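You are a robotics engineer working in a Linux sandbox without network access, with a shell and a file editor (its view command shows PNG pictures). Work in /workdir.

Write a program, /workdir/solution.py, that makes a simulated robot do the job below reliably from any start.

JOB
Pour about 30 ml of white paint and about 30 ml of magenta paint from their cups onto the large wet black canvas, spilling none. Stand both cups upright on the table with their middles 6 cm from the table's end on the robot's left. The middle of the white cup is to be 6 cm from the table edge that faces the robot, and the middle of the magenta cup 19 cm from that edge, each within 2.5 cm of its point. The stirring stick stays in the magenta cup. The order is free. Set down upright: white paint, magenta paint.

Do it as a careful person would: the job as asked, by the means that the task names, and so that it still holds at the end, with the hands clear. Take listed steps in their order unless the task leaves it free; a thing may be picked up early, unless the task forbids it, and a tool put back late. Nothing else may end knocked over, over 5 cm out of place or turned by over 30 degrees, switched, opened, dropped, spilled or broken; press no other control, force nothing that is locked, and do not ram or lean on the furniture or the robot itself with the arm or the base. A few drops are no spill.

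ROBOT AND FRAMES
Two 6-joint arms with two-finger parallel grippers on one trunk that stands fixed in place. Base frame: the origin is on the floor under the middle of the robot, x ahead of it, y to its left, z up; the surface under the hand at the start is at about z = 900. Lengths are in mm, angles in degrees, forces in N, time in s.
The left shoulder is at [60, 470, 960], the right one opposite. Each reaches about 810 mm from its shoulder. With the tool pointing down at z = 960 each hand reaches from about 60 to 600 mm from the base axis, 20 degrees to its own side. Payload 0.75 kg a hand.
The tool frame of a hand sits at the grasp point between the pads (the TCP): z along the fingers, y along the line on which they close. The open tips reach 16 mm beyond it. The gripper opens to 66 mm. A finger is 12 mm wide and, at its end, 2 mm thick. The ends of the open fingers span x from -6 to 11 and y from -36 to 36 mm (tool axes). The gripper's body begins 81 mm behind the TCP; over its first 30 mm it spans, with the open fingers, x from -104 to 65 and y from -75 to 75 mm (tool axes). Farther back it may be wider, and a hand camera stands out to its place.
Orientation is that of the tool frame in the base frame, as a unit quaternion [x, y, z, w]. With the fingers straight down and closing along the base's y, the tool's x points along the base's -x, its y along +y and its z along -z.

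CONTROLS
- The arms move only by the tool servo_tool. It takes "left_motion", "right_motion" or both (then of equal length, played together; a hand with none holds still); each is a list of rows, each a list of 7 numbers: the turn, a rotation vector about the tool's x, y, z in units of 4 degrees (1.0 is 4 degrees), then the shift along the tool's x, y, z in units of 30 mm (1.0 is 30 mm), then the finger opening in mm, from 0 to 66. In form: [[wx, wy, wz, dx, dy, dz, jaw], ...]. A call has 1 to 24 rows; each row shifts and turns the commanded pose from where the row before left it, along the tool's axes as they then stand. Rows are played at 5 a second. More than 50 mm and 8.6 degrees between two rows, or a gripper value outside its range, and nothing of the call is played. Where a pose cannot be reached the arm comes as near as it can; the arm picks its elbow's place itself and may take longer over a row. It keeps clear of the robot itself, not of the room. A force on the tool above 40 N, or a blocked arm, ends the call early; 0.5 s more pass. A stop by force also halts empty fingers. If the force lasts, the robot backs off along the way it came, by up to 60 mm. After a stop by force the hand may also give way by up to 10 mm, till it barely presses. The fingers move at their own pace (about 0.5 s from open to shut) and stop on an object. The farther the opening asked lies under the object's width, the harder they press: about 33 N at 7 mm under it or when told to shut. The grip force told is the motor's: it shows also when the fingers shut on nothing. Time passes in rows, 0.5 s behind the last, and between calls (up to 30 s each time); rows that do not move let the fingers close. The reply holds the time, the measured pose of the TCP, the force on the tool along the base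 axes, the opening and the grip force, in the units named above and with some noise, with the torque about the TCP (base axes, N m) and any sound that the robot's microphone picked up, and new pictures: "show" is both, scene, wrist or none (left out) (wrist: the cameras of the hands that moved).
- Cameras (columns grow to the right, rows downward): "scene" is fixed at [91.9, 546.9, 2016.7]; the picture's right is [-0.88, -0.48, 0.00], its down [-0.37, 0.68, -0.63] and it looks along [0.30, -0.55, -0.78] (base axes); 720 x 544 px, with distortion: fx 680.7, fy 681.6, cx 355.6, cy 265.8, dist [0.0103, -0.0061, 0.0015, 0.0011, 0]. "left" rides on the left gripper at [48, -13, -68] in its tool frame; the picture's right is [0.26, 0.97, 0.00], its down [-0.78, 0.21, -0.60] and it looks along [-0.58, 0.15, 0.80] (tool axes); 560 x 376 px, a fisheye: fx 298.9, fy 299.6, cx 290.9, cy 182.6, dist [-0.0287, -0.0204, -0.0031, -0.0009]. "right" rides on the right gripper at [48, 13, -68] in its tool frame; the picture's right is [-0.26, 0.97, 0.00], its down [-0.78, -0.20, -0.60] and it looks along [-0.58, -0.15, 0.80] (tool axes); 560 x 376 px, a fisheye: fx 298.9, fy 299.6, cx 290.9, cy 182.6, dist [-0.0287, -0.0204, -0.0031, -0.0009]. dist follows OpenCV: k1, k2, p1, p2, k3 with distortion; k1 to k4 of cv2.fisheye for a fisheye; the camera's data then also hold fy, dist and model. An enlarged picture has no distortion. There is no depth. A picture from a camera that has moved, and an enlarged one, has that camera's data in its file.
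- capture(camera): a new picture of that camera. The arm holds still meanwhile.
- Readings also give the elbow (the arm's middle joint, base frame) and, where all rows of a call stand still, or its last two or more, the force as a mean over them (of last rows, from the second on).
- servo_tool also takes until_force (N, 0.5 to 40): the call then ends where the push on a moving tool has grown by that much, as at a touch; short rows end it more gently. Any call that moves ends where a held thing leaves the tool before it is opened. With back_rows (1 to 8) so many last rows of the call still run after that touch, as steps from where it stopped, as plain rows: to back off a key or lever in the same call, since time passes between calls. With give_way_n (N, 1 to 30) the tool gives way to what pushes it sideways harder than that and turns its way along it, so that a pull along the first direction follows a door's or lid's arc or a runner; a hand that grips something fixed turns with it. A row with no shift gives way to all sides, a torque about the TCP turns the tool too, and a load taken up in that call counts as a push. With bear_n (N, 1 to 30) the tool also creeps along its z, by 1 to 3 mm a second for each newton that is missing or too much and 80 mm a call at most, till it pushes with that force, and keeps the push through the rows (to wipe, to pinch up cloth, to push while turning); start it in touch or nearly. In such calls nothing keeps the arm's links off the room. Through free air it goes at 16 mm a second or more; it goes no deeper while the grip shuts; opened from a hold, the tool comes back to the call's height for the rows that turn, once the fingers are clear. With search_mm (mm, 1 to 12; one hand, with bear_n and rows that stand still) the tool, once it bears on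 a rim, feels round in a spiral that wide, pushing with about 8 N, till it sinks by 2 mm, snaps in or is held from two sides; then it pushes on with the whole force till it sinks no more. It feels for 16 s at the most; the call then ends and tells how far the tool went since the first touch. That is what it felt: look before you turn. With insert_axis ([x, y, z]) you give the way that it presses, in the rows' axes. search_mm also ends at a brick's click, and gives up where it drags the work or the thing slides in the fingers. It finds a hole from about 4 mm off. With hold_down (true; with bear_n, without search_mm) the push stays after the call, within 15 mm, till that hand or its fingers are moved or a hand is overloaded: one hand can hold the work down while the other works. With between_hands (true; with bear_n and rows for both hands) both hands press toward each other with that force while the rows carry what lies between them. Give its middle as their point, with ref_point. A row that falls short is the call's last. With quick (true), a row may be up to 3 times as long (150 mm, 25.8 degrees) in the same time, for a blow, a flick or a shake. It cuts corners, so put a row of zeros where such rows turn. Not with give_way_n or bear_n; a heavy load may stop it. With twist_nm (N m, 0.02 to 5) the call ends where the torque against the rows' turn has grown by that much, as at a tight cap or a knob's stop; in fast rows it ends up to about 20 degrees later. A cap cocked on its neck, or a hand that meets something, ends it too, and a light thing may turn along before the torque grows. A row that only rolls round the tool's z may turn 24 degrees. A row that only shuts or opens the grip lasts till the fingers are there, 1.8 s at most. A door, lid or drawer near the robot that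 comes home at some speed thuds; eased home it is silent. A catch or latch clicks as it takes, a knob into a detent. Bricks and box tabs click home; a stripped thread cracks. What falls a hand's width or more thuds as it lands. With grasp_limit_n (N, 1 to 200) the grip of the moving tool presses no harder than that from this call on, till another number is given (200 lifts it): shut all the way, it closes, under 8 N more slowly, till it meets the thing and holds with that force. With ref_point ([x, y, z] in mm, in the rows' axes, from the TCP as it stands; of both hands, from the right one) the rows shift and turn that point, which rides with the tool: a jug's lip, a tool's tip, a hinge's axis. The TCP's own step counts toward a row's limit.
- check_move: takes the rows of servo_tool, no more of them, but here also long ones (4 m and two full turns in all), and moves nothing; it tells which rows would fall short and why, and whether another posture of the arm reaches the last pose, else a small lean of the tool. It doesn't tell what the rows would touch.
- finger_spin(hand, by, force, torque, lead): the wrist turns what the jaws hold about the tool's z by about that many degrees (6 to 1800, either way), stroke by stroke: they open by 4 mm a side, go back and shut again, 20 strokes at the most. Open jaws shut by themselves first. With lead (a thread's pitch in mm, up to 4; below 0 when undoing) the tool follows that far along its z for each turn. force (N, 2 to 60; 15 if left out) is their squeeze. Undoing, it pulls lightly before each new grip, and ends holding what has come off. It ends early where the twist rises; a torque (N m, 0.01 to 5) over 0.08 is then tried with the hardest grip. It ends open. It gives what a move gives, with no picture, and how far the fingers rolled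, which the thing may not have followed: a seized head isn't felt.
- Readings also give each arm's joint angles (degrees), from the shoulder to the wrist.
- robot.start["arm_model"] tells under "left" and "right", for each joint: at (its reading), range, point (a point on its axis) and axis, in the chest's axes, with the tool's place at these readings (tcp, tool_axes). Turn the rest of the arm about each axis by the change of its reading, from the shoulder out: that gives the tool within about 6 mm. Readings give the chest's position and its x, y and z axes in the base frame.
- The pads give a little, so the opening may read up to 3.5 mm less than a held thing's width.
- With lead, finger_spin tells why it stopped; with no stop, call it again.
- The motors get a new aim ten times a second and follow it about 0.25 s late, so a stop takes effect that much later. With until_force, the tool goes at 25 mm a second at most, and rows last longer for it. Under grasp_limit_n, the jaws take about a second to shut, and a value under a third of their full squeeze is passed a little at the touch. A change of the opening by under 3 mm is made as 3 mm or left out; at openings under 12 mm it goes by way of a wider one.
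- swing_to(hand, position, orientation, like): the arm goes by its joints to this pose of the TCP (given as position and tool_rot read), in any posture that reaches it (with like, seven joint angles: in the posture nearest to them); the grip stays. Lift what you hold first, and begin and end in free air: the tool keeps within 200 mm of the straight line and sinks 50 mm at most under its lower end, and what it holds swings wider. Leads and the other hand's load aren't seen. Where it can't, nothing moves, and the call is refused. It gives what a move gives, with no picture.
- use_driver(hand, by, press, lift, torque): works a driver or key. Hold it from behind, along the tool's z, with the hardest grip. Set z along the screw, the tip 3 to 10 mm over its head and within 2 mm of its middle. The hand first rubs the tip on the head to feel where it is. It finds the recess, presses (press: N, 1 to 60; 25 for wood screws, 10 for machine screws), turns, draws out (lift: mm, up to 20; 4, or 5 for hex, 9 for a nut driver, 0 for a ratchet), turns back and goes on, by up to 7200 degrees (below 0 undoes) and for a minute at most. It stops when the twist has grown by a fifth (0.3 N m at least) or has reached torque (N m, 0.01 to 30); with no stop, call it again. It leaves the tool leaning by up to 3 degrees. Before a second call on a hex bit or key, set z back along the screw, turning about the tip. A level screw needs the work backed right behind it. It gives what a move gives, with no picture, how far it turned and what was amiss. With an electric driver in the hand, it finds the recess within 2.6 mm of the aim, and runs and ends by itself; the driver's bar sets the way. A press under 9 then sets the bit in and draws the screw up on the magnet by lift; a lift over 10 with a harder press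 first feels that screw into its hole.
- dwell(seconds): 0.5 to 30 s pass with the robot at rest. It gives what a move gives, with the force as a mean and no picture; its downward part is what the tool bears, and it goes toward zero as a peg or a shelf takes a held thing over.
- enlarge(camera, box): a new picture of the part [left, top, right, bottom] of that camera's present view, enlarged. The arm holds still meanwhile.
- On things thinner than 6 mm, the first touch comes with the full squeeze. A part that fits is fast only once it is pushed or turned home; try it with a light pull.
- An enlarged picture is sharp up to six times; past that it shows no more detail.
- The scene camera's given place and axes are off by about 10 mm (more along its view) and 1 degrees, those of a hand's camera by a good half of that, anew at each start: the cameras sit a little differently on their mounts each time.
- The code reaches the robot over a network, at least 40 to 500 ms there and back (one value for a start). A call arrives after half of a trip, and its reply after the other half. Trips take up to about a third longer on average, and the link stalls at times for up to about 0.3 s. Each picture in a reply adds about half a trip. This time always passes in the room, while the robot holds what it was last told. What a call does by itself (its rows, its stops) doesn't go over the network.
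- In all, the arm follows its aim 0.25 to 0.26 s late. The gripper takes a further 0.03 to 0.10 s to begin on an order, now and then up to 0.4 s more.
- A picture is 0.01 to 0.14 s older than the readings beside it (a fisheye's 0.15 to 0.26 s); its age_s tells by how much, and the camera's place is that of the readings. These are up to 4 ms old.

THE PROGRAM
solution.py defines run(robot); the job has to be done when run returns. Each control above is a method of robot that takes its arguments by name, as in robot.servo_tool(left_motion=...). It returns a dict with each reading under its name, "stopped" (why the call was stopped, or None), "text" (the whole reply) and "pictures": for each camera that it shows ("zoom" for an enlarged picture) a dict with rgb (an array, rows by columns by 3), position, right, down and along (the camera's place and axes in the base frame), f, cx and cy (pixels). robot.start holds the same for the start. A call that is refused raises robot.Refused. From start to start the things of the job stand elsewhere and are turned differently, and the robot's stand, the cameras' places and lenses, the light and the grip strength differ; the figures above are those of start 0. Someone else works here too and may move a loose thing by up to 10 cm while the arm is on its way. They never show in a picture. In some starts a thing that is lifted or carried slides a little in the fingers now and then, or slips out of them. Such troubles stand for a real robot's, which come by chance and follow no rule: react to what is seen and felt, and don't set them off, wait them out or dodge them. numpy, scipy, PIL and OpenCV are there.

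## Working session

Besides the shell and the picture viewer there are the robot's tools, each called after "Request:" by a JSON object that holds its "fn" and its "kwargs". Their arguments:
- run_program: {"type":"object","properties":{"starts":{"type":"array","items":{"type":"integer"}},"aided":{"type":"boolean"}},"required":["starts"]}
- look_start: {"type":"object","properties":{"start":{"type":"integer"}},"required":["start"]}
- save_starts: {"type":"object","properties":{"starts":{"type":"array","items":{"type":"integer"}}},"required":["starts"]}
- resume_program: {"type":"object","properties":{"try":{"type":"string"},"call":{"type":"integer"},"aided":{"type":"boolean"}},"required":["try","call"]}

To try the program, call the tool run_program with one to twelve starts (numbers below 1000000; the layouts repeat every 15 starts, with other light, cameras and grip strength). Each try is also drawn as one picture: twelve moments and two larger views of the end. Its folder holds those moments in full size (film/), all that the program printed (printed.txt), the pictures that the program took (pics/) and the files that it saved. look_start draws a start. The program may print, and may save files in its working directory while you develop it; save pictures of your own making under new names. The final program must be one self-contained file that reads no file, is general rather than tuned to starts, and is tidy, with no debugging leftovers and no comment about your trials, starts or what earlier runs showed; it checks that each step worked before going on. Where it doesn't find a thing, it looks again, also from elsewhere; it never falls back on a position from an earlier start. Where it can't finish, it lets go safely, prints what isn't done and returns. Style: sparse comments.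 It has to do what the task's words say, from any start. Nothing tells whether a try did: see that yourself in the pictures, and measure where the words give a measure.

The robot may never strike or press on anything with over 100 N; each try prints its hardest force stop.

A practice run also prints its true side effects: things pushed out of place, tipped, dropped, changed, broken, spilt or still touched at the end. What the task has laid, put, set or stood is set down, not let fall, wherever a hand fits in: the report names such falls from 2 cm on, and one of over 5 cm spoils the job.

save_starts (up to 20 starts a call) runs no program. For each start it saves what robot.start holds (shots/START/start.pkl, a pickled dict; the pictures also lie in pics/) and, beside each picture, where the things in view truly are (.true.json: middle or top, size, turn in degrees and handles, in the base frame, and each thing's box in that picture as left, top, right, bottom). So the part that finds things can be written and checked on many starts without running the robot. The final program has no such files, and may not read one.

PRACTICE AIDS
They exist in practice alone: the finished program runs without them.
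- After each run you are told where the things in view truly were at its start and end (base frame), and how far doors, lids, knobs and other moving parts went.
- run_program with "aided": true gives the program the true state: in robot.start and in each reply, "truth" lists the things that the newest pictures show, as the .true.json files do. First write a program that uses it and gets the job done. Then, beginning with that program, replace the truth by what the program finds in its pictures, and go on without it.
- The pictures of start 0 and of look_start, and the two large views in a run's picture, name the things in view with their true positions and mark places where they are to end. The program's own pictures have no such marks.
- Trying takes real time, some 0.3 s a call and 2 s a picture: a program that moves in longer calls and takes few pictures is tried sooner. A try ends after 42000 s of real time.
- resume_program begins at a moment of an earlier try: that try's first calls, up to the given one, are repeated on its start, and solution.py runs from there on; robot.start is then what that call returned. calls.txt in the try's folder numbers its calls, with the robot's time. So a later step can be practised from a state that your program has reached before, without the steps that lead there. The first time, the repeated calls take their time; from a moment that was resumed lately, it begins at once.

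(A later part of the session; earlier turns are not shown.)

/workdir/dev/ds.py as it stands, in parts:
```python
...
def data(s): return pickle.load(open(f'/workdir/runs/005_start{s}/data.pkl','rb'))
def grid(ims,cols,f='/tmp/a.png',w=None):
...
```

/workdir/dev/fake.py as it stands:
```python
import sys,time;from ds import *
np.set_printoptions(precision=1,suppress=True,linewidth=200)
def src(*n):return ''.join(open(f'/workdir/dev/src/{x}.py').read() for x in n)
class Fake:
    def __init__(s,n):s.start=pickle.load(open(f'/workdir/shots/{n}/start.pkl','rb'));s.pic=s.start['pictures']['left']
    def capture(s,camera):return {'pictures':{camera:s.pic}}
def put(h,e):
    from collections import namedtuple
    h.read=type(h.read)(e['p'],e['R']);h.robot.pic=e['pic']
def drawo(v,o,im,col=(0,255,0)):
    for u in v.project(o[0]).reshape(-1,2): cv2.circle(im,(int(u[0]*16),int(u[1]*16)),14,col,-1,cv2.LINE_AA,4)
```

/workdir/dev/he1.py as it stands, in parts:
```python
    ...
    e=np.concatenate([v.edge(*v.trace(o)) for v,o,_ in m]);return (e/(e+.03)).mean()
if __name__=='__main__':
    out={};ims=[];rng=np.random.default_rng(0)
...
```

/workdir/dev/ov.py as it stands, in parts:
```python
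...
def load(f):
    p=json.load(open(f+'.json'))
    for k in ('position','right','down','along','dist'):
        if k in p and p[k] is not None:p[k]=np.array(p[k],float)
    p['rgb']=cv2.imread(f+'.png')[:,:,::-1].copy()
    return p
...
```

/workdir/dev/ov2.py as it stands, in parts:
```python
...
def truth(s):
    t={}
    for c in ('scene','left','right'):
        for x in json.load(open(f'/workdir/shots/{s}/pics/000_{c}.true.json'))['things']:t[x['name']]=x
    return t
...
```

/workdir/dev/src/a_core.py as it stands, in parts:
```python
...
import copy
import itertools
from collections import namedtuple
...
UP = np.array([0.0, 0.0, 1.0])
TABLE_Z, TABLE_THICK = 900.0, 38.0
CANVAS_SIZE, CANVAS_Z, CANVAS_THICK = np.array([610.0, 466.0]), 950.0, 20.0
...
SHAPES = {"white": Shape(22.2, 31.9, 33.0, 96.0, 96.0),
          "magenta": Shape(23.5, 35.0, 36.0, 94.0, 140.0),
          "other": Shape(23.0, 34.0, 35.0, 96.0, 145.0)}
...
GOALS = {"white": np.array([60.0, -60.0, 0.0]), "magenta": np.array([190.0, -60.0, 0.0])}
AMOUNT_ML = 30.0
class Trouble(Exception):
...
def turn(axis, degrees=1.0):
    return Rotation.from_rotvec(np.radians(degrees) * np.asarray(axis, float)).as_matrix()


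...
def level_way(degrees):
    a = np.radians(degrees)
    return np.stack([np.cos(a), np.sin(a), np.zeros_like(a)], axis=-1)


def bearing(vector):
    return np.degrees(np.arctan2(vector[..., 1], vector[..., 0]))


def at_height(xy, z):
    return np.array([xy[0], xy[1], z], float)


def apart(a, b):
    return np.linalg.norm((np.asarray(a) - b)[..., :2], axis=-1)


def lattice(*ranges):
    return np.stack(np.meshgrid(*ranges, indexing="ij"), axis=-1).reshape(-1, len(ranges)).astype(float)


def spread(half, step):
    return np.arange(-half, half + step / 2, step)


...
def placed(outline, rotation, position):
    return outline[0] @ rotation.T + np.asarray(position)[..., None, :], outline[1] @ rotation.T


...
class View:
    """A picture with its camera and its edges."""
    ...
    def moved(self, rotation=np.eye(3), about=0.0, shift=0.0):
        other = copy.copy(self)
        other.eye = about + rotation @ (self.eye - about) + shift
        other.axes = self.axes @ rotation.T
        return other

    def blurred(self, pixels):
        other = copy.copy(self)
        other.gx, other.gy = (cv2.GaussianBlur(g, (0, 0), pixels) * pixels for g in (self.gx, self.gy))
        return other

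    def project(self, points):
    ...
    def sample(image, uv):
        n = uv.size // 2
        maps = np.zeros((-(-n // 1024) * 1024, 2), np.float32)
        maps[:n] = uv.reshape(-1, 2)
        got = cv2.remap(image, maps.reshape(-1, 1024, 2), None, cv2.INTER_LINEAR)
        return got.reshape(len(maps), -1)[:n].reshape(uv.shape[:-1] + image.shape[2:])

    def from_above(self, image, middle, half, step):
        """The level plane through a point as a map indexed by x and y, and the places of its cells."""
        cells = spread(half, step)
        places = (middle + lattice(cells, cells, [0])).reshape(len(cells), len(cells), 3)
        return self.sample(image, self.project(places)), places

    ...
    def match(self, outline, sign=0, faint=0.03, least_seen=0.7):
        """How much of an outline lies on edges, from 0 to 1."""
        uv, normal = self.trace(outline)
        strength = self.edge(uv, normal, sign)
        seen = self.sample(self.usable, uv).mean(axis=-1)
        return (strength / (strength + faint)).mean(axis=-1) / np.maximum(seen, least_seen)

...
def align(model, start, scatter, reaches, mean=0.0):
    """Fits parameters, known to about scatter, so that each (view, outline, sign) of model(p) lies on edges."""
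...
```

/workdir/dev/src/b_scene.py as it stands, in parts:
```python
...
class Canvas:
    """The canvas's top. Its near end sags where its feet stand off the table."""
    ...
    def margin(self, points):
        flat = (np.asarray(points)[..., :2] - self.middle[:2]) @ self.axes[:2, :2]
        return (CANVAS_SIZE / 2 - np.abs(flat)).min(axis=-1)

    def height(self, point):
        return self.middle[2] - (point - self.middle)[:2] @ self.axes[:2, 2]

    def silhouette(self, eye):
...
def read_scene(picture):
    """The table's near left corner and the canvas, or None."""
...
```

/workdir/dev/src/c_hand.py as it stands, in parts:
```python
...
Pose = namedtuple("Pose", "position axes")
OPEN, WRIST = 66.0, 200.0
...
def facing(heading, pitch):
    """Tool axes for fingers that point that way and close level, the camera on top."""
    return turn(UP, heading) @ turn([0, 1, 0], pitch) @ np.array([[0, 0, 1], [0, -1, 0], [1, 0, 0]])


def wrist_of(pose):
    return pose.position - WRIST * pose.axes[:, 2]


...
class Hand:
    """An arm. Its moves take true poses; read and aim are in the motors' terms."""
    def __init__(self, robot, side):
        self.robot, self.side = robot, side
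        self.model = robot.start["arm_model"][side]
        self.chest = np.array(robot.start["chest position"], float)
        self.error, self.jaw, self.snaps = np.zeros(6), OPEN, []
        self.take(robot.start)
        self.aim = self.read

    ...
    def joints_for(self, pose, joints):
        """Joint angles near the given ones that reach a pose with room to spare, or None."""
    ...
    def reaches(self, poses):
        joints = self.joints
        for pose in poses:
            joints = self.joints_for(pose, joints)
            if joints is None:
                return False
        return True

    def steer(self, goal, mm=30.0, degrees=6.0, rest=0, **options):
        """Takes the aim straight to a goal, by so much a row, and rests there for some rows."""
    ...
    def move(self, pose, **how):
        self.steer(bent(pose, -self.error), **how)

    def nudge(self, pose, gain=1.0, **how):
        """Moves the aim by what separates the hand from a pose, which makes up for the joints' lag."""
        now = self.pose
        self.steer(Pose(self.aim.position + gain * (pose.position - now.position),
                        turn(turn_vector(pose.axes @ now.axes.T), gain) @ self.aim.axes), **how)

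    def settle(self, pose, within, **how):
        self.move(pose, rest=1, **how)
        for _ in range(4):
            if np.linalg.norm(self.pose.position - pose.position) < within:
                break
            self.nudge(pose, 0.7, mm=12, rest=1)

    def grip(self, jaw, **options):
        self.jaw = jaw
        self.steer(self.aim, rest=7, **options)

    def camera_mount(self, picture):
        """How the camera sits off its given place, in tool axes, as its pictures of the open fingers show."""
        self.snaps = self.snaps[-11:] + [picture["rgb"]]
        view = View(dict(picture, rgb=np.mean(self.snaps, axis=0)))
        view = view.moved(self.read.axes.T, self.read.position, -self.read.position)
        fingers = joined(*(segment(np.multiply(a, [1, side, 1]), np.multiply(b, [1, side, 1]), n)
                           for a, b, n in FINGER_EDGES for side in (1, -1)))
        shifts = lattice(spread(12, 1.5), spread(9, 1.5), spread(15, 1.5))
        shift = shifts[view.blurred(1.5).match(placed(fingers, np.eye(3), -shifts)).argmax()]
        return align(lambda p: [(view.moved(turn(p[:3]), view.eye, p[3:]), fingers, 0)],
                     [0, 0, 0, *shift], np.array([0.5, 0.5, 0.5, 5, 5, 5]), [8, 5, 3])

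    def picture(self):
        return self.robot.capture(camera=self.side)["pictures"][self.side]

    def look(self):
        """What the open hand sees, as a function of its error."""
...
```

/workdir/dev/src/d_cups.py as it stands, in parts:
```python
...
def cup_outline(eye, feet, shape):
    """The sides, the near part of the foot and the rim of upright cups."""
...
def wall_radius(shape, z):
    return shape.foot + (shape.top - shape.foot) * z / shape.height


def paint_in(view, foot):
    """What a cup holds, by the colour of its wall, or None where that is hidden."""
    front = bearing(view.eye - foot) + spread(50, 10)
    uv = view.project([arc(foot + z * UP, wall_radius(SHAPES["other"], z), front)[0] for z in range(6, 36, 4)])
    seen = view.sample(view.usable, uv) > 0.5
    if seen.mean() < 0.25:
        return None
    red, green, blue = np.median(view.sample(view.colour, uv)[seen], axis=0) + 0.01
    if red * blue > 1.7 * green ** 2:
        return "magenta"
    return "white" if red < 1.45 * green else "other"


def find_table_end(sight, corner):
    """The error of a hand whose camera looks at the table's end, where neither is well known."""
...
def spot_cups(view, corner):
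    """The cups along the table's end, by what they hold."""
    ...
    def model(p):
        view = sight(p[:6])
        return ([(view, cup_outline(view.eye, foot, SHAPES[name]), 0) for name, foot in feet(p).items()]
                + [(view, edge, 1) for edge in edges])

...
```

```bash
cd /workdir/dev; python - <<'E'
s=open('src/d_cups.py').read()
s=s.replace('''return "white" if red < 1.45 * green else "other"''','''return "white" if red < 2.2 * blue else "other"''')
open('src/d_cups.py','w').write(s)
E
cat > src/e_plan.py <<'E'
# ---------------------------------------------------------------- room for the hand

# The open gripper as boxes in tool axes: fingers, rail, camera, bracket and wrist.
GRIPPER = np.concatenate([
    lattice(*(np.linspace(low, high, int((high - low) / 20) + 2) for low, high in box)) for box in (
        ((-6, 11), (-38, 38), (0, 16)), ((-15, 15), (-48, 48), (-22, -20)), ((-26, 20), (-60, 60), (-70, -45)),
        ((-20, 20), (-75, 75), (-98, -72)), ((41, 65), (-25, 0), (-93, -69)), ((-108, -20), (-22, 22), (-125, -96)),
        ((-42, 42), (-42, 42), (-240, -110)))])
GRASP_HEIGHT, GRASP_DEPTH = 46.0, 4.0


def holding(foot, heading, pitch, height=GRASP_HEIGHT):
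    return Pose(foot + height * UP + GRASP_DEPTH * level_way(heading), facing(heading, pitch))


def backed(pose, back, up=0.0):
    return Pose(pose.position - back * pose.axes[:, 2] + up * UP, pose.axes)


def rolled(pose, degrees):
    """A pose turned to the right about its level heading."""
    return Pose(pose.position, turn(level_way(bearing(pose.axes[:, 2])), degrees) @ pose.axes)


def capacity(shape, tilt):
    """The ml that a cup keeps at this tilt."""
    z = np.linspace(1.5, shape.height, 200)
    r = wall_radius(shape, z) - 0.5
    x = np.clip((r[-1] - (shape.height - z) / np.tan(np.radians(tilt))) / r, -1, 1)
    return np.mean(r * r * (np.arccos(x) - x * np.sqrt(1 - x * x))) * np.ptp(z) / 1000


class Bench:
    """What is known of the table, and where the left hand can work on it."""

    def __init__(self, hand, corner, canvas):
        self.hand, self.corner, self.canvas = hand, corner, canvas
        self.cups, self.puddles = {}, {}

    def goal(self, name):
        return self.corner + GOALS[name]

    def others(self, name):
        return {other: foot for other, foot in self.cups.items() if other != name}

    def room(self, poses, name):
        """The least gap between the gripper and all but the named cup."""
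        points = np.concatenate([pose.position + GRIPPER @ pose.axes.T for pose in poses])
        x, y, z = (points - self.corner).T
        gaps = [(np.maximum(y, -x), z), (-self.canvas.margin(points), points[:, 2] - CANVAS_Z)]
        for other, foot in self.others(name).items():
            shape = SHAPES[other]
            gaps.append((apart(points, foot) - wall_radius(shape, z) - 1, z - shape.tall))
        return min(np.hypot(np.maximum(aside, 0), np.maximum(above, 0)).min() for aside, above in gaps)

    def entry(self, pose):
        """Where the line of the fingers leaves the table's end behind."""
        inside = self.corner[1] - pose.position[1]
        return backed(pose, max(140.0, (inside + 50) / -pose.axes[1, 2]))

    def way_in(self, name, foot, pitches=(15, 20, 27, 35, 42)):
        """The best heading and pitch to take or leave a cup at this place, or None."""
        ways = []
        for heading, pitch in lattice(np.arange(-115, -39, 5), pitches):
            pose = holding(foot, heading, pitch)
            room = self.room([backed(pose, back) for back in range(0, 181, 20)]
                             + [backed(pose, 0, up) for up in range(30, 151, 30)], name)
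            if room >= 7:
                ways.append((min(room, 20) - 0.15 * abs(heading + 72) - 0.8 * pitch, heading, pitch))
        for _, heading, pitch in sorted(ways, reverse=True):
            pose = holding(foot, heading, pitch)
            if self.hand.reaches([self.entry(pose), pose, backed(pose, 0, 190)]):
                return heading, pitch
        return None

    def place_for(self, name, pitch):
        """The free place nearest to a cup's goal, and the heading to leave it with."""
        feet = self.goal(name) + lattice(np.arange(-10, 241, 10), np.arange(-30, 21, 10), [0])
        for foot in feet[np.argsort(apart(feet, self.goal(name)))]:
            if self.canvas.margin(foot) < -40 and all(apart(foot, cup) > 80 for cup in self.others(name).values()):
                way = self.way_in(name, foot, [pitch])
                if way:
                    return foot, way[0]
        return None

    def way_to_pour(self, name, spot, pitch):
        """The lowest upright pose from which the rolled cup's lip is over a spot, or None."""
        shape, radial = SHAPES[name], bearing(spot - self.hand.shoulder)
        lip = shape.rim * np.cos(np.radians(62)) + (shape.height - GRASP_HEIGHT) * np.sin(np.radians(62))
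        for heading, z in lattice(radial - np.array([26, 20, 14]), [1060, 1080, 1100, 1120]):
            pose = holding(at_height(spot - lip * level_way(heading - 90), z), heading, pitch, 0)
            path = [rolled(pose, degrees) for degrees in (0, 25, 50, 78)]
            if self.room(path, name) > 22 and self.hand.reaches(path):
                return pose
        return None

    def spot_for(self, name, pitch):
        """Where to pour: well inside the canvas, and leaving room for both puddles."""
        spots = self.hand.shoulder * [1, 1, 0] + lattice(np.arange(0, 800, 14), -np.arange(0, 800, 14), [CANVAS_Z])
        margins = self.canvas.margin(spots)
        near = (margins > 70) & (margins < 160) & (apart(spots, self.hand.shoulder) < 800)
        spots, margins = spots[near], np.minimum(margins[near], 135) - 0.03 * apart(spots[near], self.hand.shoulder)
        earlier = [puddle for other, puddle in self.puddles.items() if other != name]
        if earlier:
            merit = np.diag(margins + 0.4 * np.minimum(apart(spots, earlier[0]), 115))
        else:
            merit = np.minimum(margins[:, None], margins) + 0.4 * np.minimum(apart(spots[:, None], spots), 115)
        way = functools.lru_cache(None)(lambda i: self.way_to_pour(name, spots[i], pitch))
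        for pair in zip(*np.unravel_index(np.argsort(-merit, axis=None), merit.shape)):
            if merit[pair] > 0 and all(way(i) for i in pair):
                i = min(pair, key=lambda i: spots[i, 0])
                return at_height(spots[i], self.canvas.height(spots[i])), way(i)
        raise Trouble("no part of the canvas is within reach")


E
sed -i 's/^import itertools/import functools/' src/a_core.py
python - <<'E'
s=open('/workdir/dev/src/c_hand.py').read()
s=s.replace('''        self.error, self.jaw, self.snaps''','''        self.shoulder = self.chest + self.model["point"][1]
        self.error, self.jaw, self.snaps''')
open('/workdir/dev/src/c_hand.py','w').write(s)
E
cat > t_plan.py <<'E'
from fake import *
exec(src('a_core','b_scene','c_hand','d_cups','e_plan'))
print(len(GRIPPER))
for s in range(15):
    r=Fake(s);h=Hand(r,'left');T=truth(s);tb=T['island top']['centre'];c0=np.array([tb[0]-591,tb[1]+729,900]);tc=T['large wet canvas']
    h.joints=h.joints_for(Pose(c0+[100,220,260],facing(-80,22)),h.joints)
    b=Bench(h,c0,Canvas(*tc['centre'][:2],tc['yaw']));b.cups={n:at_height(T[n+' paint cup']['centre'],900) for n in GOALS};b.cups['other']=c0+[430,-72,0]
    out=[];t=time.time()
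    for n in GOALS:
        w=b.way_in(n,b.cups[n]);spot,P=b.spot_for(n,w[1]);b.puddles[n]=spot;foot,hd=b.place_for(n,w[1])
        out.append(f"{n[0]} {np.array(w)} spot {spot[:2]} m{b.canvas.margin(spot):.0f} r{apart(spot,h.shoulder):.0f} h{bearing(P.axes[:,2])-bearing(spot-h.shoulder):.0f} z{P.position[2]:.0f} put {apart(foot,b.goal(n)):.0f} {hd:.0f}");b.cups[n]=foot
    print(s,*out,f'sep {apart(*b.puddles.values()):.0f} {time.time()-t:.1f}s')
E
python t_plan.py
```

```text
647
0 w [-70.  15.] spot [ 536.2 -104. ] m132 r746 h-14 z1060 put 0 -70 m [-70.  15.] spot [606.2 -34. ] m129 r743 h-14 z1060 put 0 -75 sep 99 2.9s
1 w [-70.  15.] spot [ 438.1 -174. ] m138 r747 h-14 z1060 put 0 -70 m [-70.  15.] spot [ 508.1 -118. ] m134 r739 h-14 z1060 put 0 -75 sep 90 3.4s
2 w [-70.  15.] spot [ 410.1 -188.1] m107 r745 h-14 z1060 put 0 -70 m [-70.  15.] spot [ 480.1 -146.1] m121 r746 h-14 z1060 put 0 -75 sep 82 5.5s
3 w [-50.  15.] spot [ 368.  -173.8] m117 r714 h-26 z1060 put 0 -70 m [-70.  15.] spot [ 438.  -173.8] m138 r747 h-14 z1060 put 0 -75 sep 70 4.9s
4 w [-70.  15.] spot [ 396.  -146.2] m143 r702 h-26 z1060 put 0 -70 m [-70.  15.] spot [494.  -76.2] m135 r697 h-26 z1060 put 0 -75 sep 120 0.3s
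5 w [-50.  15.] spot [ 395.8 -188. ] m131 r739 h-14 z1060 put 0 -70 m [-70.  15.] spot [ 479.8 -146. ] m141 r746 h-14 z1060 put 0 -75 sep 94 3.7s
6 w [-85.  15.] spot [ 410.  -187.8] m139 r745 h-14 z1060 put 0 -70 m [-70.  15.] spot [ 508.  -117.8] m133 r739 h-14 z1060 put 0 -75 sep 120 2.6s
7 w [-70.  15.] spot [395.9 -90.1] m134 r653 h-26 z1060 put 0 -70 m [-70.  15.] spot [507.9 -62.1] m144 r696 h-26 z1060 put 0 -75 sep 115 0.4s
8 w [-70.  15.] spot [ 466. -146.] m137 r738 h-14 z1060 put 0 -70 m [-70.  15.] spot [550. -90.] m132 r744 h-14 z1060 put 0 -75 sep 101 3.4s
9 w [-70.  15.] spot [ 438.1 -118.1] m140 r699 h-26 z1060 put 0 -70 m [-70.  15.] spot [536.1 -48.1] m142 r703 h-26 z1060 put 0 -75 sep 120 0.4s
10 w [-75.  15.] spot [ 493.9 -131.9] m138 r742 h-14 z1060 put 0 -70 m [-70.  15.] spot [577.9 -47.9] m136 r733 h-20 z1060 put 0 -75 sep 119 2.1s
11 w [-75.  15.] spot [ 494.1 -132. ] m94 r742 h-14 z1060 put 0 -70 m [-70.  15.] spot [ 536.1 -104. ] m127 r746 h-14 z1060 put 0 -75 sep 50 5.1s
12 w [-70.  15.] spot [ 466. -146.] m144 r738 h-14 z1060 put 0 -70 m [-70.  15.] spot [536. -48.] m138 r703 h-26 z1060 put 0 -75 sep 120 0.6s
13 w [-90.  15.] spot [ 452. -160.] m103 r742 h-14 z1060 put 0 -70 m [-70.  15.] spot [ 480. -146.] m133 r746 h-14 z1060 put 0 -75 sep 31 5.8s
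14 w [-55.  15.] spot [ 437.8 -173.9] m128 r747 h-14 z1060 put 0 -70 m [-70.  15.] spot [ 479.8 -145.9] m129 r746 h-14 z1060 put 0 -75 sep 50 5.1s
```

```bash
cd /workdir/dev; cat > src/f_job.py <<'E'
# ---------------------------------------------------------------- watching the paint

def face_canvas(view, wrist, canvas):
    """The right hand's view set true against the canvas's edges, or None."""
    outline = canvas.silhouette(view.eye)
    errors = lattice(spread(5, 5), spread(6, 3), spread(6, 3), [0], [0], [0])
    shifts, coarse = lattice(spread(48, 6), spread(48, 6), spread(15, 15)), view.blurred(3.0)
    shown = view.sample(view.usable, view.project(outline[0])) > 0
    part = tuple(half[shown][::2] for half in outline)
    scores = np.array([coarse.moved(turn(e[:3]), wrist).match(placed(part, np.eye(3), -shifts), -1, 0.15)
                       for e in errors])
    i, j = np.unravel_index(scores.argmax(), scores.shape)
    error = align(lambda e: [(view.moved(turn(e[:3]), wrist, e[3:]), outline, -1)], errors[i] + [0, 0, 0, *shifts[j]],
                  np.array([4, 4, 4, 20, 20, 8]), [10, 6, 4, 3])
    return error if view.moved(turn(error[:3]), wrist, error[3:]).match(part, -1, 0.06) > 0.3 else None


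class Watch:
    """The right hand's camera on the spot where the paint is to land."""
    HALF, STEP = 110.0, 1.25

    def __init__(self, hand, name, spot):
        self.hand, self.name, self.spot = hand, name, spot
        self.before = None

    def chart(self):
        view = View(self.hand.picture()).moved(turn(self.hand.error[:3]), wrist_of(self.hand.read), self.hand.error[3:])
        chart, places = view.from_above(view.rgb, self.spot, self.HALF, self.STEP)
        paint = chart.min(axis=2) if self.name == "white" else chart[..., 0] - chart[..., 1]
        return paint, places, np.percentile(view.rgb.max(axis=2), 98)

    def glare(self):
        paint, places, bright = self.chart()
        return np.mean(paint[apart(places, self.spot) < 50] > 0.25 * bright)

    def puddle(self):
        """Area and middle of the paint that has landed since the first call."""
        paint, places, bright = self.chart()
        if self.before is None:
            self.before = cv2.dilate(paint, np.ones((3, 3)))
        fresh = cv2.morphologyEx((paint - self.before > 0.25 * bright).astype(np.uint8), cv2.MORPH_OPEN, np.ones((3, 3)))
        count, labels = cv2.connectedComponents(fresh)
        blobs = [places[labels == k] for k in range(1, count)]
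        blob = max((b for b in blobs if apart(b.mean(axis=0), self.spot) < 60), key=len, default=None)
        return (0.0, self.spot) if blob is None else (len(blob) * self.STEP ** 2, blob.mean(axis=0))


# ---------------------------------------------------------------- the job

# Where the left hand looks from: offset from the table's corner, heading and pitch.
LOOKOUTS = [((100, 220, 260), -80, 22), ((250, 250, 170), -80, 18), ((150, 250, 190), -90, 15),
            ((220, 170, 270), -85, 28), ((130, 110, 290), -80, 32)]
CARRY_Z, GRIP_N = 1140.0, 4.0
# Thick paint runs only once the cup is this many degrees past the brim.
RUN_LAG = 3.0


class Job:
    def __init__(self, robot):
        self.robot = robot
        self.left, self.right = Hand(robot, "left"), Hand(robot, "right")
        self.bench, self.grasp = None, None
        self.poured = dict.fromkeys(GOALS, 0.0)

    def scene(self):
        return read_scene(self.robot.capture(camera="scene")["pictures"]["scene"])

    def begin(self):
        found = read_scene(self.robot.start["pictures"]["scene"])
        for hand, side in ((self.left, 1), (self.right, -1)):
            hand.move(Pose(np.array([400.0, 420.0 * side, 1170.0]), facing(-80 * side, 75)), mm=40, degrees=8)
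            found = found or self.scene()
        if not found:
            raise Trouble("the table and the canvas were not found")
        self.bench = Bench(self.left, *found)

    def survey(self):
        """Finds the table's corner and the cups, from further places where need be."""
        left, bench = self.left, self.bench
        bench.cups = {}
        for offset, heading, pitch in LOOKOUTS:
            left.settle(Pose(bench.corner + offset, facing(heading, pitch)), 25, mm=40, degrees=8)
            sight = left.look()
            error = find_table_end(sight, bench.corner)
            if error is None:
                continue
            left.error, cups, shows = fit_cups(sight, error, bench.corner, spot_cups(sight(error), bench.corner))
            bench.cups.update({name: foot for name, foot in cups.items() if shows[name] > 0.33})
            if all(name in bench.cups for name in GOALS):
                return
        if not any(name in bench.cups for name in GOALS):
            raise Trouble("no upright cup was found")

    def look_closely(self, name):
        bench = self.bench
        near = {other: foot for other, foot in bench.cups.items() if other in GOALS and apart(foot, bench.cups[name]) < 170}
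        error, cups, shows = fit_cups(self.left.look(), self.left.error, bench.corner, near)
        if shows[name] < 0.3:
            raise Trouble(f"the {name} cup is not where it was")
        self.left.error, bench.cups[name] = error, cups[name]

    def pick(self, name, heading, pitch):
        left, cups = self.left, self.bench.cups

        def grasp():
            return holding(cups[name], heading, pitch)

        left.move(backed(self.bench.entry(grasp()), 20, 30))
        left.settle(backed(grasp(), 135, 25), 12)
        self.look_closely(name)
        left.nudge(backed(grasp(), 70), mm=20, rest=2)
        self.look_closely(name)
        for back in (45, 28, 0):
            left.nudge(backed(grasp(), back), mm=10, rest=1)
        left.grip(0, grasp_limit_n=GRIP_N)
        height = left.pose.position[2] - TABLE_Z
        if abs(left.width + 2 - 2 * wall_radius(SHAPES[name], height)) > 7:
            raise Trouble(f"the fingers missed the {name} cup")
        self.grasp = Grasp(pitch, height, left.pose.axes.T @ UP, left.width)
        left.steer(backed(left.aim, 0, 100), mm=12)
        left.settle(Pose(at_height(grasp().position, CARRY_Z + 15), grasp().axes), 25, mm=20)
        self.check_grip(name)

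    def check_grip(self, name):
        if self.left.width < self.grasp.width - 12:
            self.grasp = None
            raise Trouble(f"the {name} cup has left the fingers")

    def post_watch(self, name, spot):
        """Sets the right hand where its camera sees the spot free of glare."""
        right, views = self.right, []

        def go(heading, pitch, back, z):
            right.settle(Pose(at_height(spot - back * level_way(heading), z), facing(heading, pitch)), 15)

        watch = Watch(right, name, spot)
        for post in ((85, 28, 150, 1085), (62, 28, 150, 1085), (85, 36, 140, 1125), (100, 24, 175, 1085)):
            go(*post)
            error = face_canvas(View(right.picture()), wrist_of(right.read), self.bench.canvas)
            if error is not None:
                right.error = error
                go(*post)
            views.append((watch.glare() + 0.005 * (error is None), post))
            if views[-1][0] < 0.002:
                return watch
        go(*min(views)[1])
        return watch

    def pour(self, name):
        left, bench, shape = self.left, self.bench, SHAPES[name]
        found = self.scene()
        if found:
            found[1].middle += bench.corner - found[0]
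            if apart(found[1].middle, bench.canvas.middle) > 30:
                bench.canvas = found[1]
        spot, pose = bench.spot_for(name, self.grasp.pitch)
        watch = self.post_watch(name, spot)
        left.move(Pose(at_height(pose.position, CARRY_Z + 30), pose.axes), mm=20, degrees=3)
        left.move(rolled(backed(pose, 0, 15), 20), mm=15, degrees=3)
        left.settle(rolled(pose, 40), 10, mm=15, degrees=3)

        def tilt():
            return np.degrees(np.arccos(left.pose.axes[2] @ self.grasp.upward))

        try:
            left.steer(rolled(left.aim, 46 - tilt()), degrees=2, rest=4)
            watch.puddle()
            dry, step = tilt(), 1.0
            for _ in range(50):
                left.steer(rolled(left.aim, step), rest=8)
                self.check_grip(name)
                area, middle = watch.puddle()
                if area < 40:
                    dry = tilt()
                    continue
                bench.puddles[name] = middle
                self.poured[name] = capacity(shape, dry + 0.5 - RUN_LAG) - capacity(shape, tilt() - RUN_LAG)
                if self.poured[name] > AMOUNT_ML - 2:
                    break
            left.steer(left.aim, rest=20)
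            watch.puddle()
        finally:
            left.move(rolled(pose, 35), degrees=4, rest=10)
            left.move(rolled(backed(pose, 0, 50), 0), degrees=3, rest=10)
            watch.puddle()
            left.settle(Pose(at_height(pose.position, CARRY_Z + 15), pose.axes), 25, mm=20)

    def put(self, name):
        left, bench = self.left, self.bench
        place = bench.place_for(name, self.grasp.pitch)
        if place is None:
            raise Trouble(f"there is no room for the {name} cup")
        pose = holding(*place, self.grasp.pitch, self.grasp.height)
        left.move(Pose(at_height(pose.position, CARRY_Z + 30), pose.axes), mm=20, degrees=3)
        left.move(backed(pose, 0, 60), mm=15, rest=1)
        self.check_grip(name)
        for up in (30, 10, -2, -2, -2):
            if left.pose.position[2] > pose.position[2] + max(up, 0):
                left.nudge(backed(pose, 0, up), mm=6, rest=1)
        bench.cups[name] = place[0]
        self.let_go()

    def let_go(self):
        left = self.left
        left.grip(OPEN)
        self.grasp = None
        left.steer(backed(left.aim, 50), mm=10)
        left.move(backed(self.bench.entry(left.pose), 0, 30), mm=25)

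    def unfinished(self, within):
        notes = {}
        for name in GOALS:
            foot = self.bench.cups.get(name) if self.bench else None
            if self.poured[name] == 0:
                notes[name] = f"the {name} paint is not poured"
            elif foot is None or apart(foot, self.bench.goal(name)) > within:
                notes[name] = f"the {name} cup does not stand at its place"
        return notes

    def serve(self):
        """Takes up one cup that needs it. False if none does."""
        self.survey()
        for name in self.unfinished(15):
            way = name in self.bench.cups and self.bench.way_in(name, self.bench.cups[name])
            if way:
                self.pick(name, *way)
                try:
                    if self.poured[name] == 0 and way[1] < 25:
                        self.pour(name)
                finally:
                    if self.grasp:
                        self.put(name)
                return True
        return False


def run(robot):
    job = Job(robot)
    job.begin()
    for _ in range(8):
        try:
            if not job.serve():
                break
        except Trouble as trouble:
            print(trouble)
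            job.let_go()
    job.right.move(Pose(np.array([400.0, -420.0, 1190.0]), facing(80, 50)))
    for note in job.unfinished(25).values():
        print("Not done:", note)
E
python - <<'E'
s=open('/workdir/dev/src/f_job.py').read()
s=s.replace('''RUN_LAG = 3.0
''','''RUN_LAG = 3.0
Grasp = namedtuple("Grasp", "pitch height upward width")
''')
open('/workdir/dev/src/f_job.py','w').write(s)
E
cat > src/z_debug.py <<'E'


# ======== development only
import pickle, time
np.set_printoptions(precision=1, suppress=True, linewidth=200)
LOG = []
LEVELS = True
def _log(kind, **kw): LOG.append(dict(kind=kind, **kw))
def _wrap(cls, name, after=None, before=None):
    f = getattr(cls, name)
    def g(self, *a, **k):
        if before: before(self, *a, **k)
        r = f(self, *a, **k)
        if after: after(self, r, *a, **k)
        return r
    setattr(cls, name, g)
def _take(self, r, reply): self.reply = reply
_wrap(Hand, 'take', _take)
def _steer(self, r, *a, **k): _log('steer', side=self.side, t=self.reply['clock'], read=tuple(self.read), aim=tuple(self.aim), true=tuple(self.pose), w=self.width, q=self.joints, F=self.reply[self.side + '_force'], g=self.reply[self.side + '_grasp_force'])
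_wrap(Hand, 'steer', _steer)
def _pic(self, r): _log('pic', side=self.side, pic=r, read=tuple(self.read), error=self.error.copy(), t=self.reply['clock'])
_wrap(Hand, 'picture', _pic)
_fit = fit_cups
def fit_cups(sight, error, corner, cups):
    r = _fit(sight, error, corner, cups); _log('fit', error0=error, corner=corner, cups0=dict(cups), error=r[0], cups=r[1], shows=r[2])
    print('fit', r[0], ' '.join(f"{n[0]}{(f - corner)[:2]}{r[2][n]:.2f}" for n, f in r[1].items())); return r
_face = face_canvas
def face_canvas(view, wrist, canvas):
    r = _face(view, wrist, canvas); _log('face', error=r, canvas=(canvas.middle, canvas.axes)); print('face', r); return r
def _puddle(self, r):
    J = JOB[0]; th = np.degrees(np.arccos(J.left.pose.axes[2] @ J.grasp.upward))
    _log('puddle', name=self.name, spot=self.spot, area=r[0], middle=r[1], tilt=th, t=J.left.reply['clock'], w=J.left.width)
    if r[0]: print(f'{th:.1f}:{r[0]:.0f}', end=' ')
_wrap(Watch, 'puddle', _puddle)
def _level(job, name, foot, heading, tag):
    left = job.left
    left.settle(Pose(foot - 140 * level_way(heading) + 60 * UP, facing(heading, 0)), 10)
    v = left.look()(left.error); u = v.project(foot + 48 * UP); h = 115
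    z = job.robot.enlarge(camera='left', box=[int(u[0] - h), int(max(0, u[1] - h)), int(u[0] + h), int(max(0, u[1] - h) + 2 * h)])['pictures']['zoom']
    _log('level', name=name, tag=tag, zoom=z, foot=foot, eye=v.eye, axes=v.axes)
def _before_pick(self, name, heading, pitch):
    print('pick', name, heading, pitch)
    if LEVELS and self.poured[name] == 0: _level(self, name, self.bench.cups[name], -75, 0)
def _after_pick(self, r, name, *a): print('held', f'{self.grasp.height:.1f} {self.grasp.width} {self.left.width}')
_wrap(Job, 'pick', _after_pick, _before_pick)
def _after_put(self, r, name):
    if LEVELS: _level(self, name, self.bench.cups[name], -75, 1)
_wrap(Job, 'put', _after_put)
def _after_pour(self, r, name): print('\npoured', name, f'{self.poured[name]:.1f}', 'at', self.bench.puddles.get(name), 'w', self.left.width)
_wrap(Job, 'pour', _after_pour)
def _before_let_go(self): print('let go z', f'{self.left.pose.position[2] - 900:.1f}', 'w', self.left.width)
_wrap(Job, 'let_go', None, _before_let_go)
JOB = []
_wrap(Job, '__init__', lambda self, r, robot: JOB.append(self))
_run = run
def run(robot):
    try: _run(robot)
    finally:
        _log('end', scene=robot.capture(camera='scene')['pictures']['scene'], t=JOB[0].left.reply['clock'])
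        pickle.dump(LOG, open('log.pkl', 'wb'))
E
cat > mk.sh <<'E'
#!/bin/bash
cd /workdir/dev/src; cat a_core.py b_scene.py c_hand.py d_cups.py e_plan.py f_job.py ${1:+z_debug.py} > /workdir/solution.py; python -m py_compile /workdir/solution.py && wc -l /workdir/solution.py; rm -rf /workdir/__pycache__
E
chmod +x mk.sh; ./mk.sh d
cat > /tmp/t.py <<'E'
import sys;sys.path.insert(0,'/workdir/dev')
from fake import *
exec(src('a_core','b_scene','c_hand','d_cups','e_plan','f_job'))
D=pickle.load(open('/workdir/runs/011_start0/data.pkl','rb'));p=D['L'][0]['pic'];v=View(p);tc=truth(0)['large wet canvas'];cv=Canvas(*tc['centre'][:2],tc['yaw'])
R=facing(85,22);W=v.eye-R@[48,13,-68]-200*R[:,2];t=time.time();e=face_canvas(v,W,cv);print(e,time.time()-t)
im=p['rgb'].copy();drawo(v.moved(turn(e[:3]),W,e[3:]),cv.silhouette(v.eye),im);grid([im],1)
E
python /tmp/t.py
```

```text
962 /workdir/solution.py
[  0.4  -1.9   0.7   6.7 -16.3   4. ] 0.5294644832611084
```

View /tmp/a.png

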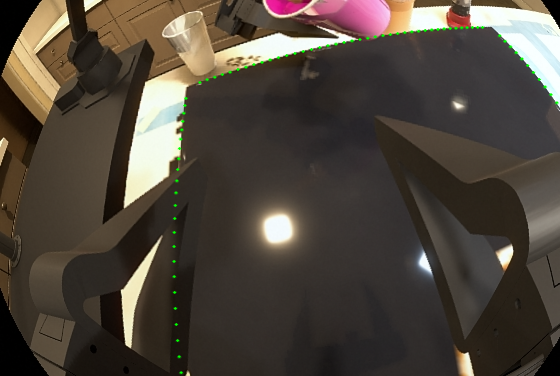

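Request:
{"fn": "run_program", "kwargs": {"starts": [0]}}

```text
start 0: the program ran to its end; ended at 330 s after 206 calls; force stops 0; side effects: none; picture: runs/012_start0/film.png
truly, at the start (base frame, mm): white paint cup middle [415.0, 203.0, 948.0], turned -62.0 degrees; large wet canvas middle [635.0, -211.0, 925.0], turned -91.0 degrees; island top middle [879.0, -491.0, 881.0], turned 90.0 degrees; magenta paint cup middle [559.0, 166.0, 947.0], turned 90.0 degrees; white-dipped stirring stick middle [339.0, -539.0, 901.0], turned -75.0 degrees; silicone spatula middle [440.0, -654.0, 907.0], turned -8.0 degrees; magenta-dipped stirring stick middle [564.0, 183.0, 971.0], turned 75.0 degrees; navy-dipped stirring stick middle [670.0, -632.0, 971.0], turned -157.0 degrees
truly, at the end (base frame, mm): white paint cup middle [348.0, 179.0, 948.0], turned -61.0 degrees; large wet canvas middle [635.0, -211.0, 925.0], turned -91.0 degrees; island top middle [879.0, -491.0, 881.0], turned 90.0 degrees; magenta paint cup middle [470.0, 181.0, 947.0], turned 99.0 degrees; white-dipped stirring stick middle [339.0, -539.0, 901.0], turned -75.0 degrees; magenta-dipped stirring stick middle [486.0, 181.0, 970.0], turned 1.0 degrees; silicone spatula middle [440.0, -654.0, 907.0], turned -8.0 degrees; navy-dipped stirring stick middle [670.0, -632.0, 971.0], turned -157.0 degrees; measuring jug middle [697.0, -625.0, 962.0], turned -171.0 degrees
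truly, parts that move: torch gas knob turns from 0 (shut) to 90 (open) degrees: 0 at the start, 0 to 0 on the way, 0 at the end; torch igniter button slides from 0 (shut) to 6 (open) mm: -0 at the start, -0 to -0 on the way, -0 at the end; rag box flap turns from 0 (shut) to 88 (open) degrees: 0 at the start, 0 to 0 on the way, 0 at the end
fit [ -0.1   2.1   0.4 -20.9  -6.1   6.9] w[131.2 -36.9]0.56 o[456.3 -78. ]0.61 m[283.3 -83. ]0.56
pick white -70.0 15.0
fit [  0.3   2.1  -0.3 -20.6 -13.1   7.4] w[132.1 -37.1]0.48 m[280.  -81.5]0.50
fit [  0.5   2.4  -0.4 -20.9 -15.7   5.7] w[129.  -35.3]0.50 m[281. -81.]0.37
held 45.6 50.9 50.8
face [ -1.9  -4.1   1.  -31.4 -20.7   3.4]
60.4:717 61.0:1320 61.9:2236 63.2:3519 63.9:4881 65.2:6155 66.1:7027 66.9:7052 66.9:7050 1.1:7020 
poured white 29.8 at [ 493.2 -126.6  937.1] w 50.8
let go z 45.1 w 50.8
fit [ -0.5   2.    0.4 -21.2  -2.3   6.2] m[282.9 -83.3]0.56 o[459.4 -78.6]0.58 w[ 61.3 -63.4]0.45
pick magenta -85.0 15.0
fit [  0.1   1.8   0.3 -18.8 -12.    4.5] m[279.2 -80.6]0.45
fit [  0.5   2.4  -0.1 -18.3 -14.7   2.9] m[278.3 -78. ]0.45
held 43.4 55.2 55.2
face [ -0.4  -2.9   2.3 -10.3 -30.   -0.4]
56.9:281 58.0:764 59.2:1597 59.9:2420 60.7:3023 62.1:3852 63.1:4811 63.1:6466 4.7:9011 
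poured magenta 29.5 at [566.3 -58.6 939.4] w 55.1
let go z 42.3 w 55.2
fit [ -0.6   1.9   0.4 -21.8  -0.4   7.3] m[188.9 -60. ]0.59 o[460.7 -77.5]0.61 w[ 60.7 -64.8]0.46
```

View /workdir/runs/012_start0/film.png

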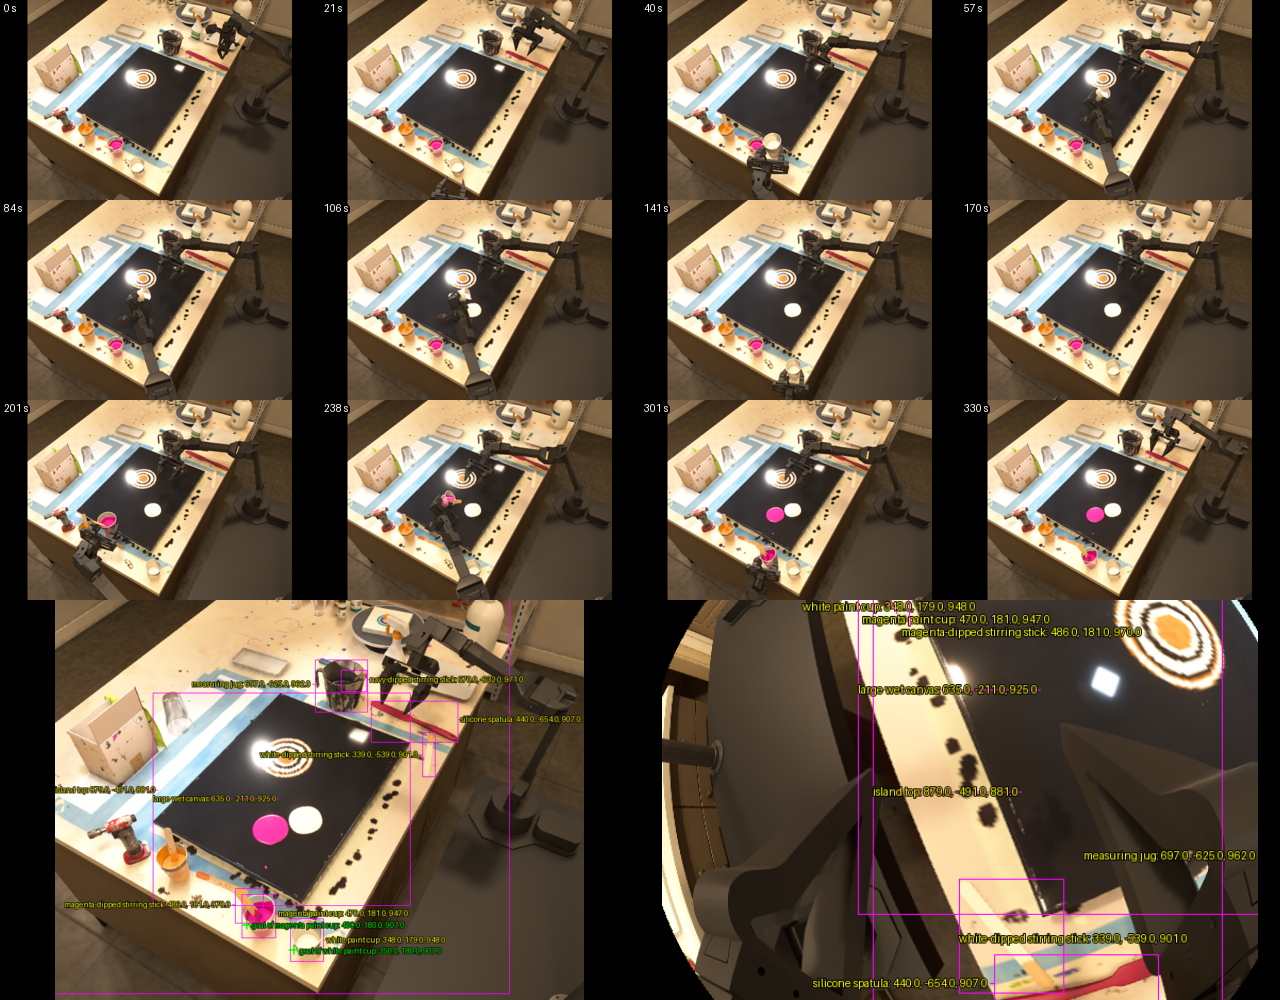

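```bash
cd /workdir/dev; ls ../runs/012_start0; cat > lev.py <<'E'
from fake import *
exec(src('a_core','b_scene','c_hand','d_cups','e_plan'))
def vol(shape,l):
    z=np.linspace(1.5,l,100);return np.mean(np.pi*(wall_radius(shape,z)-.5)**2)*np.ptp(z)/1000
def fitzoom(e):
    sh=SHAPES[e['name']];v=View(e['zoom']);foot=e['foot'];C=foot+48*UP
    v0=v;v=v.moved(shift=e['eye']-v.eye)
    if 'left_axes' in e:pass
    d=C-v.eye;d/=np.linalg.norm(d);s=np.cross(UP,d);s/=np.linalg.norm(s);u=np.cross(d,s)
    g=lattice(spread(36,2),spread(16,8),spread(36,2))@np.array([s,d,u]);o=cup_outline(v.eye,foot,sh)
    sc=v.blurred(2.5).match(placed(o,np.eye(3),-g));ps=[]
    def model(p):
        w=v.moved(turn(p[:3]),C,p[3:]);return [(w,cup_outline(w.eye,foot,sh),0)]
    for i in np.argsort(-sc)[:4]:ps.append(align(model,[0,0,0,*g[i]],np.array([3,3,3,20,20,20]),[14,10,6,4,3]))
    q=lambda p:model(p)[0][0].match(model(p)[0][1]);p=max(ps,key=q)
    return model(p)[0][0],q(p)
def unwrap(v,foot,sh):
    a=bearing(v.eye-foot)+np.linspace(-65,65,150);z=np.arange(80,0,-.2)
    P=np.array([arc(foot+zz*UP,wall_radius(sh,zz)-.3,a)[0] for zz in z]);return v.sample(v.rgb,v.project(P)),z
def levels(run,ims):
    L=pickle.load(open(f'/workdir/runs/{run}/log.pkl','rb'));out={}
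    for e in L:
        if e['kind']!='level':continue
        v,q=fitzoom(e);im,z=unwrap(v,e['foot'],SHAPES[e['name']])
        g=cv2.GaussianBlur(np.log(im+8),(0,0),2);dz=np.median(np.gradient(g[...,1],axis=0),axis=1)*100
        sel=(z>16)&(z<62);lv=z[sel][np.argmax(np.abs(dz[sel]))];out[e['name'],e['tag']]=lv
        im=np.clip(128+(g-cv2.GaussianBlur(g,(0,0),25))*600,0,255).astype(np.uint8).copy()
        for zz in range(10,80,10):cv2.putText(im,str(zz),(0,int((80-zz)*5)+4),0,.35,(0,0,0))
        cv2.putText(im,f"{run[4:]} {e['name'][0]}{e['tag']} {lv:.1f}",(0,12),0,.4,(0,0,255))
        y=int((80-lv)*5);cv2.line(im,(135,y),(150,y),(0,255,0),1);ims.append(im)
    return L,out
if __name__=='__main__':
    ims=[]
    for run in sorted(os.path.basename(p) for a in sys.argv[1:] for p in glob.glob(f'/workdir/runs/{a}*')):
        L,o=levels(run,ims)
        for n in GOALS:
            if (n,0) in o and (n,1) in o:
                sh=SHAPES[n];a,b=vol(sh,o[n,0]),vol(sh,o[n,1]);ta,tb=[brentq(lambda t:capacity(sh,t)-x,20,89) for x in(a,b)]
                P=[e for e in L if e['kind']=='puddle' and e['name']==n];wet=[e for e in P if e['area']>=40]
                if wet:print(run,n[0],f"lev {o[n,0]:.1f}->{o[n,1]:.1f} = {a-b:.1f} ml; static {ta:.1f}->{tb:.1f}; first wet {wet[0]['tilt']:.1f} ({wet[0]['area']:.0f}) max {max(e['tilt'] for e in P):.1f} area {P[-1]['area']:.0f}")
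    grid(ims,12)
E
sed -i '1s/.*/import os\nfrom fake import */' lev.py; python lev.py 012
```

```text
calls.txt
film
film.png
log.pkl
pics
printed.txt
solution.py
012_start0 w lev 51.0->38.0 = 28.0 ml; static 56.9->63.7; first wet 60.4 (717) max 66.9 area 7020
012_start0 m lev 52.6->43.2 = 24.6 ml; static 52.1->58.0; first wet 56.9 (281) max 63.1 area 9011
```

View /tmp/a.png

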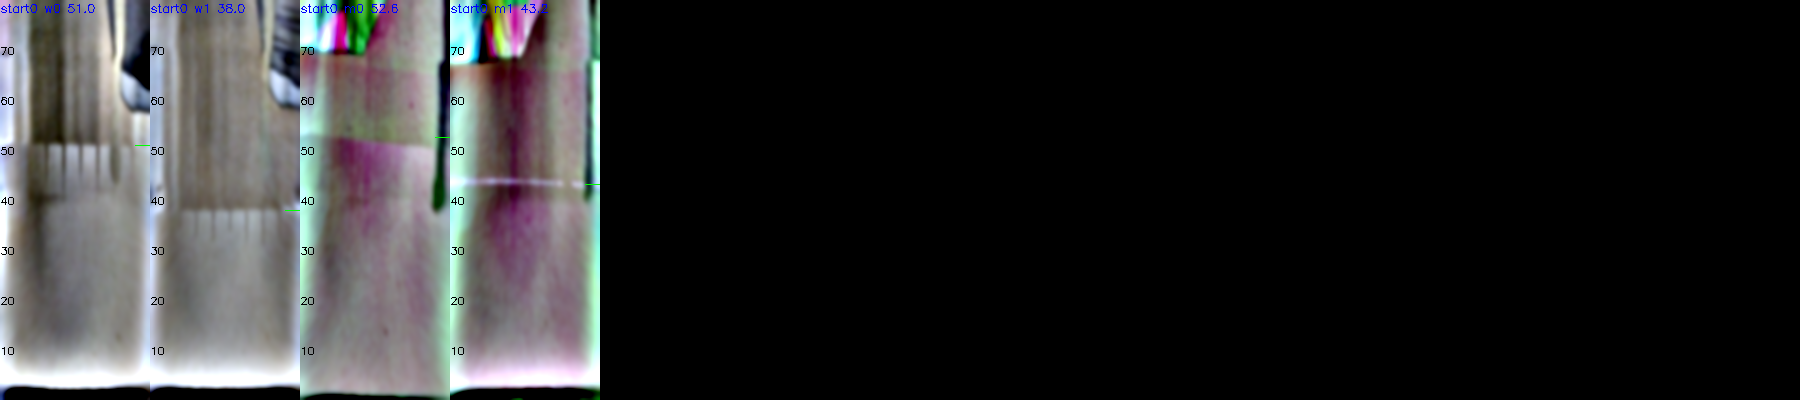

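```bash
cd /workdir/dev; python - <<'E'
from fake import *
L=pickle.load(open('/workdir/runs/012_start0/log.pkl','rb'))
ims=[e['zoom']['rgb'] for e in L if e['kind']=='level'];print([i.shape for i in ims]);grid(ims,4,w=500)
E
```

```text
[(560, 560, 3), (560, 560, 3), (560, 560, 3), (560, 560, 3)]
```

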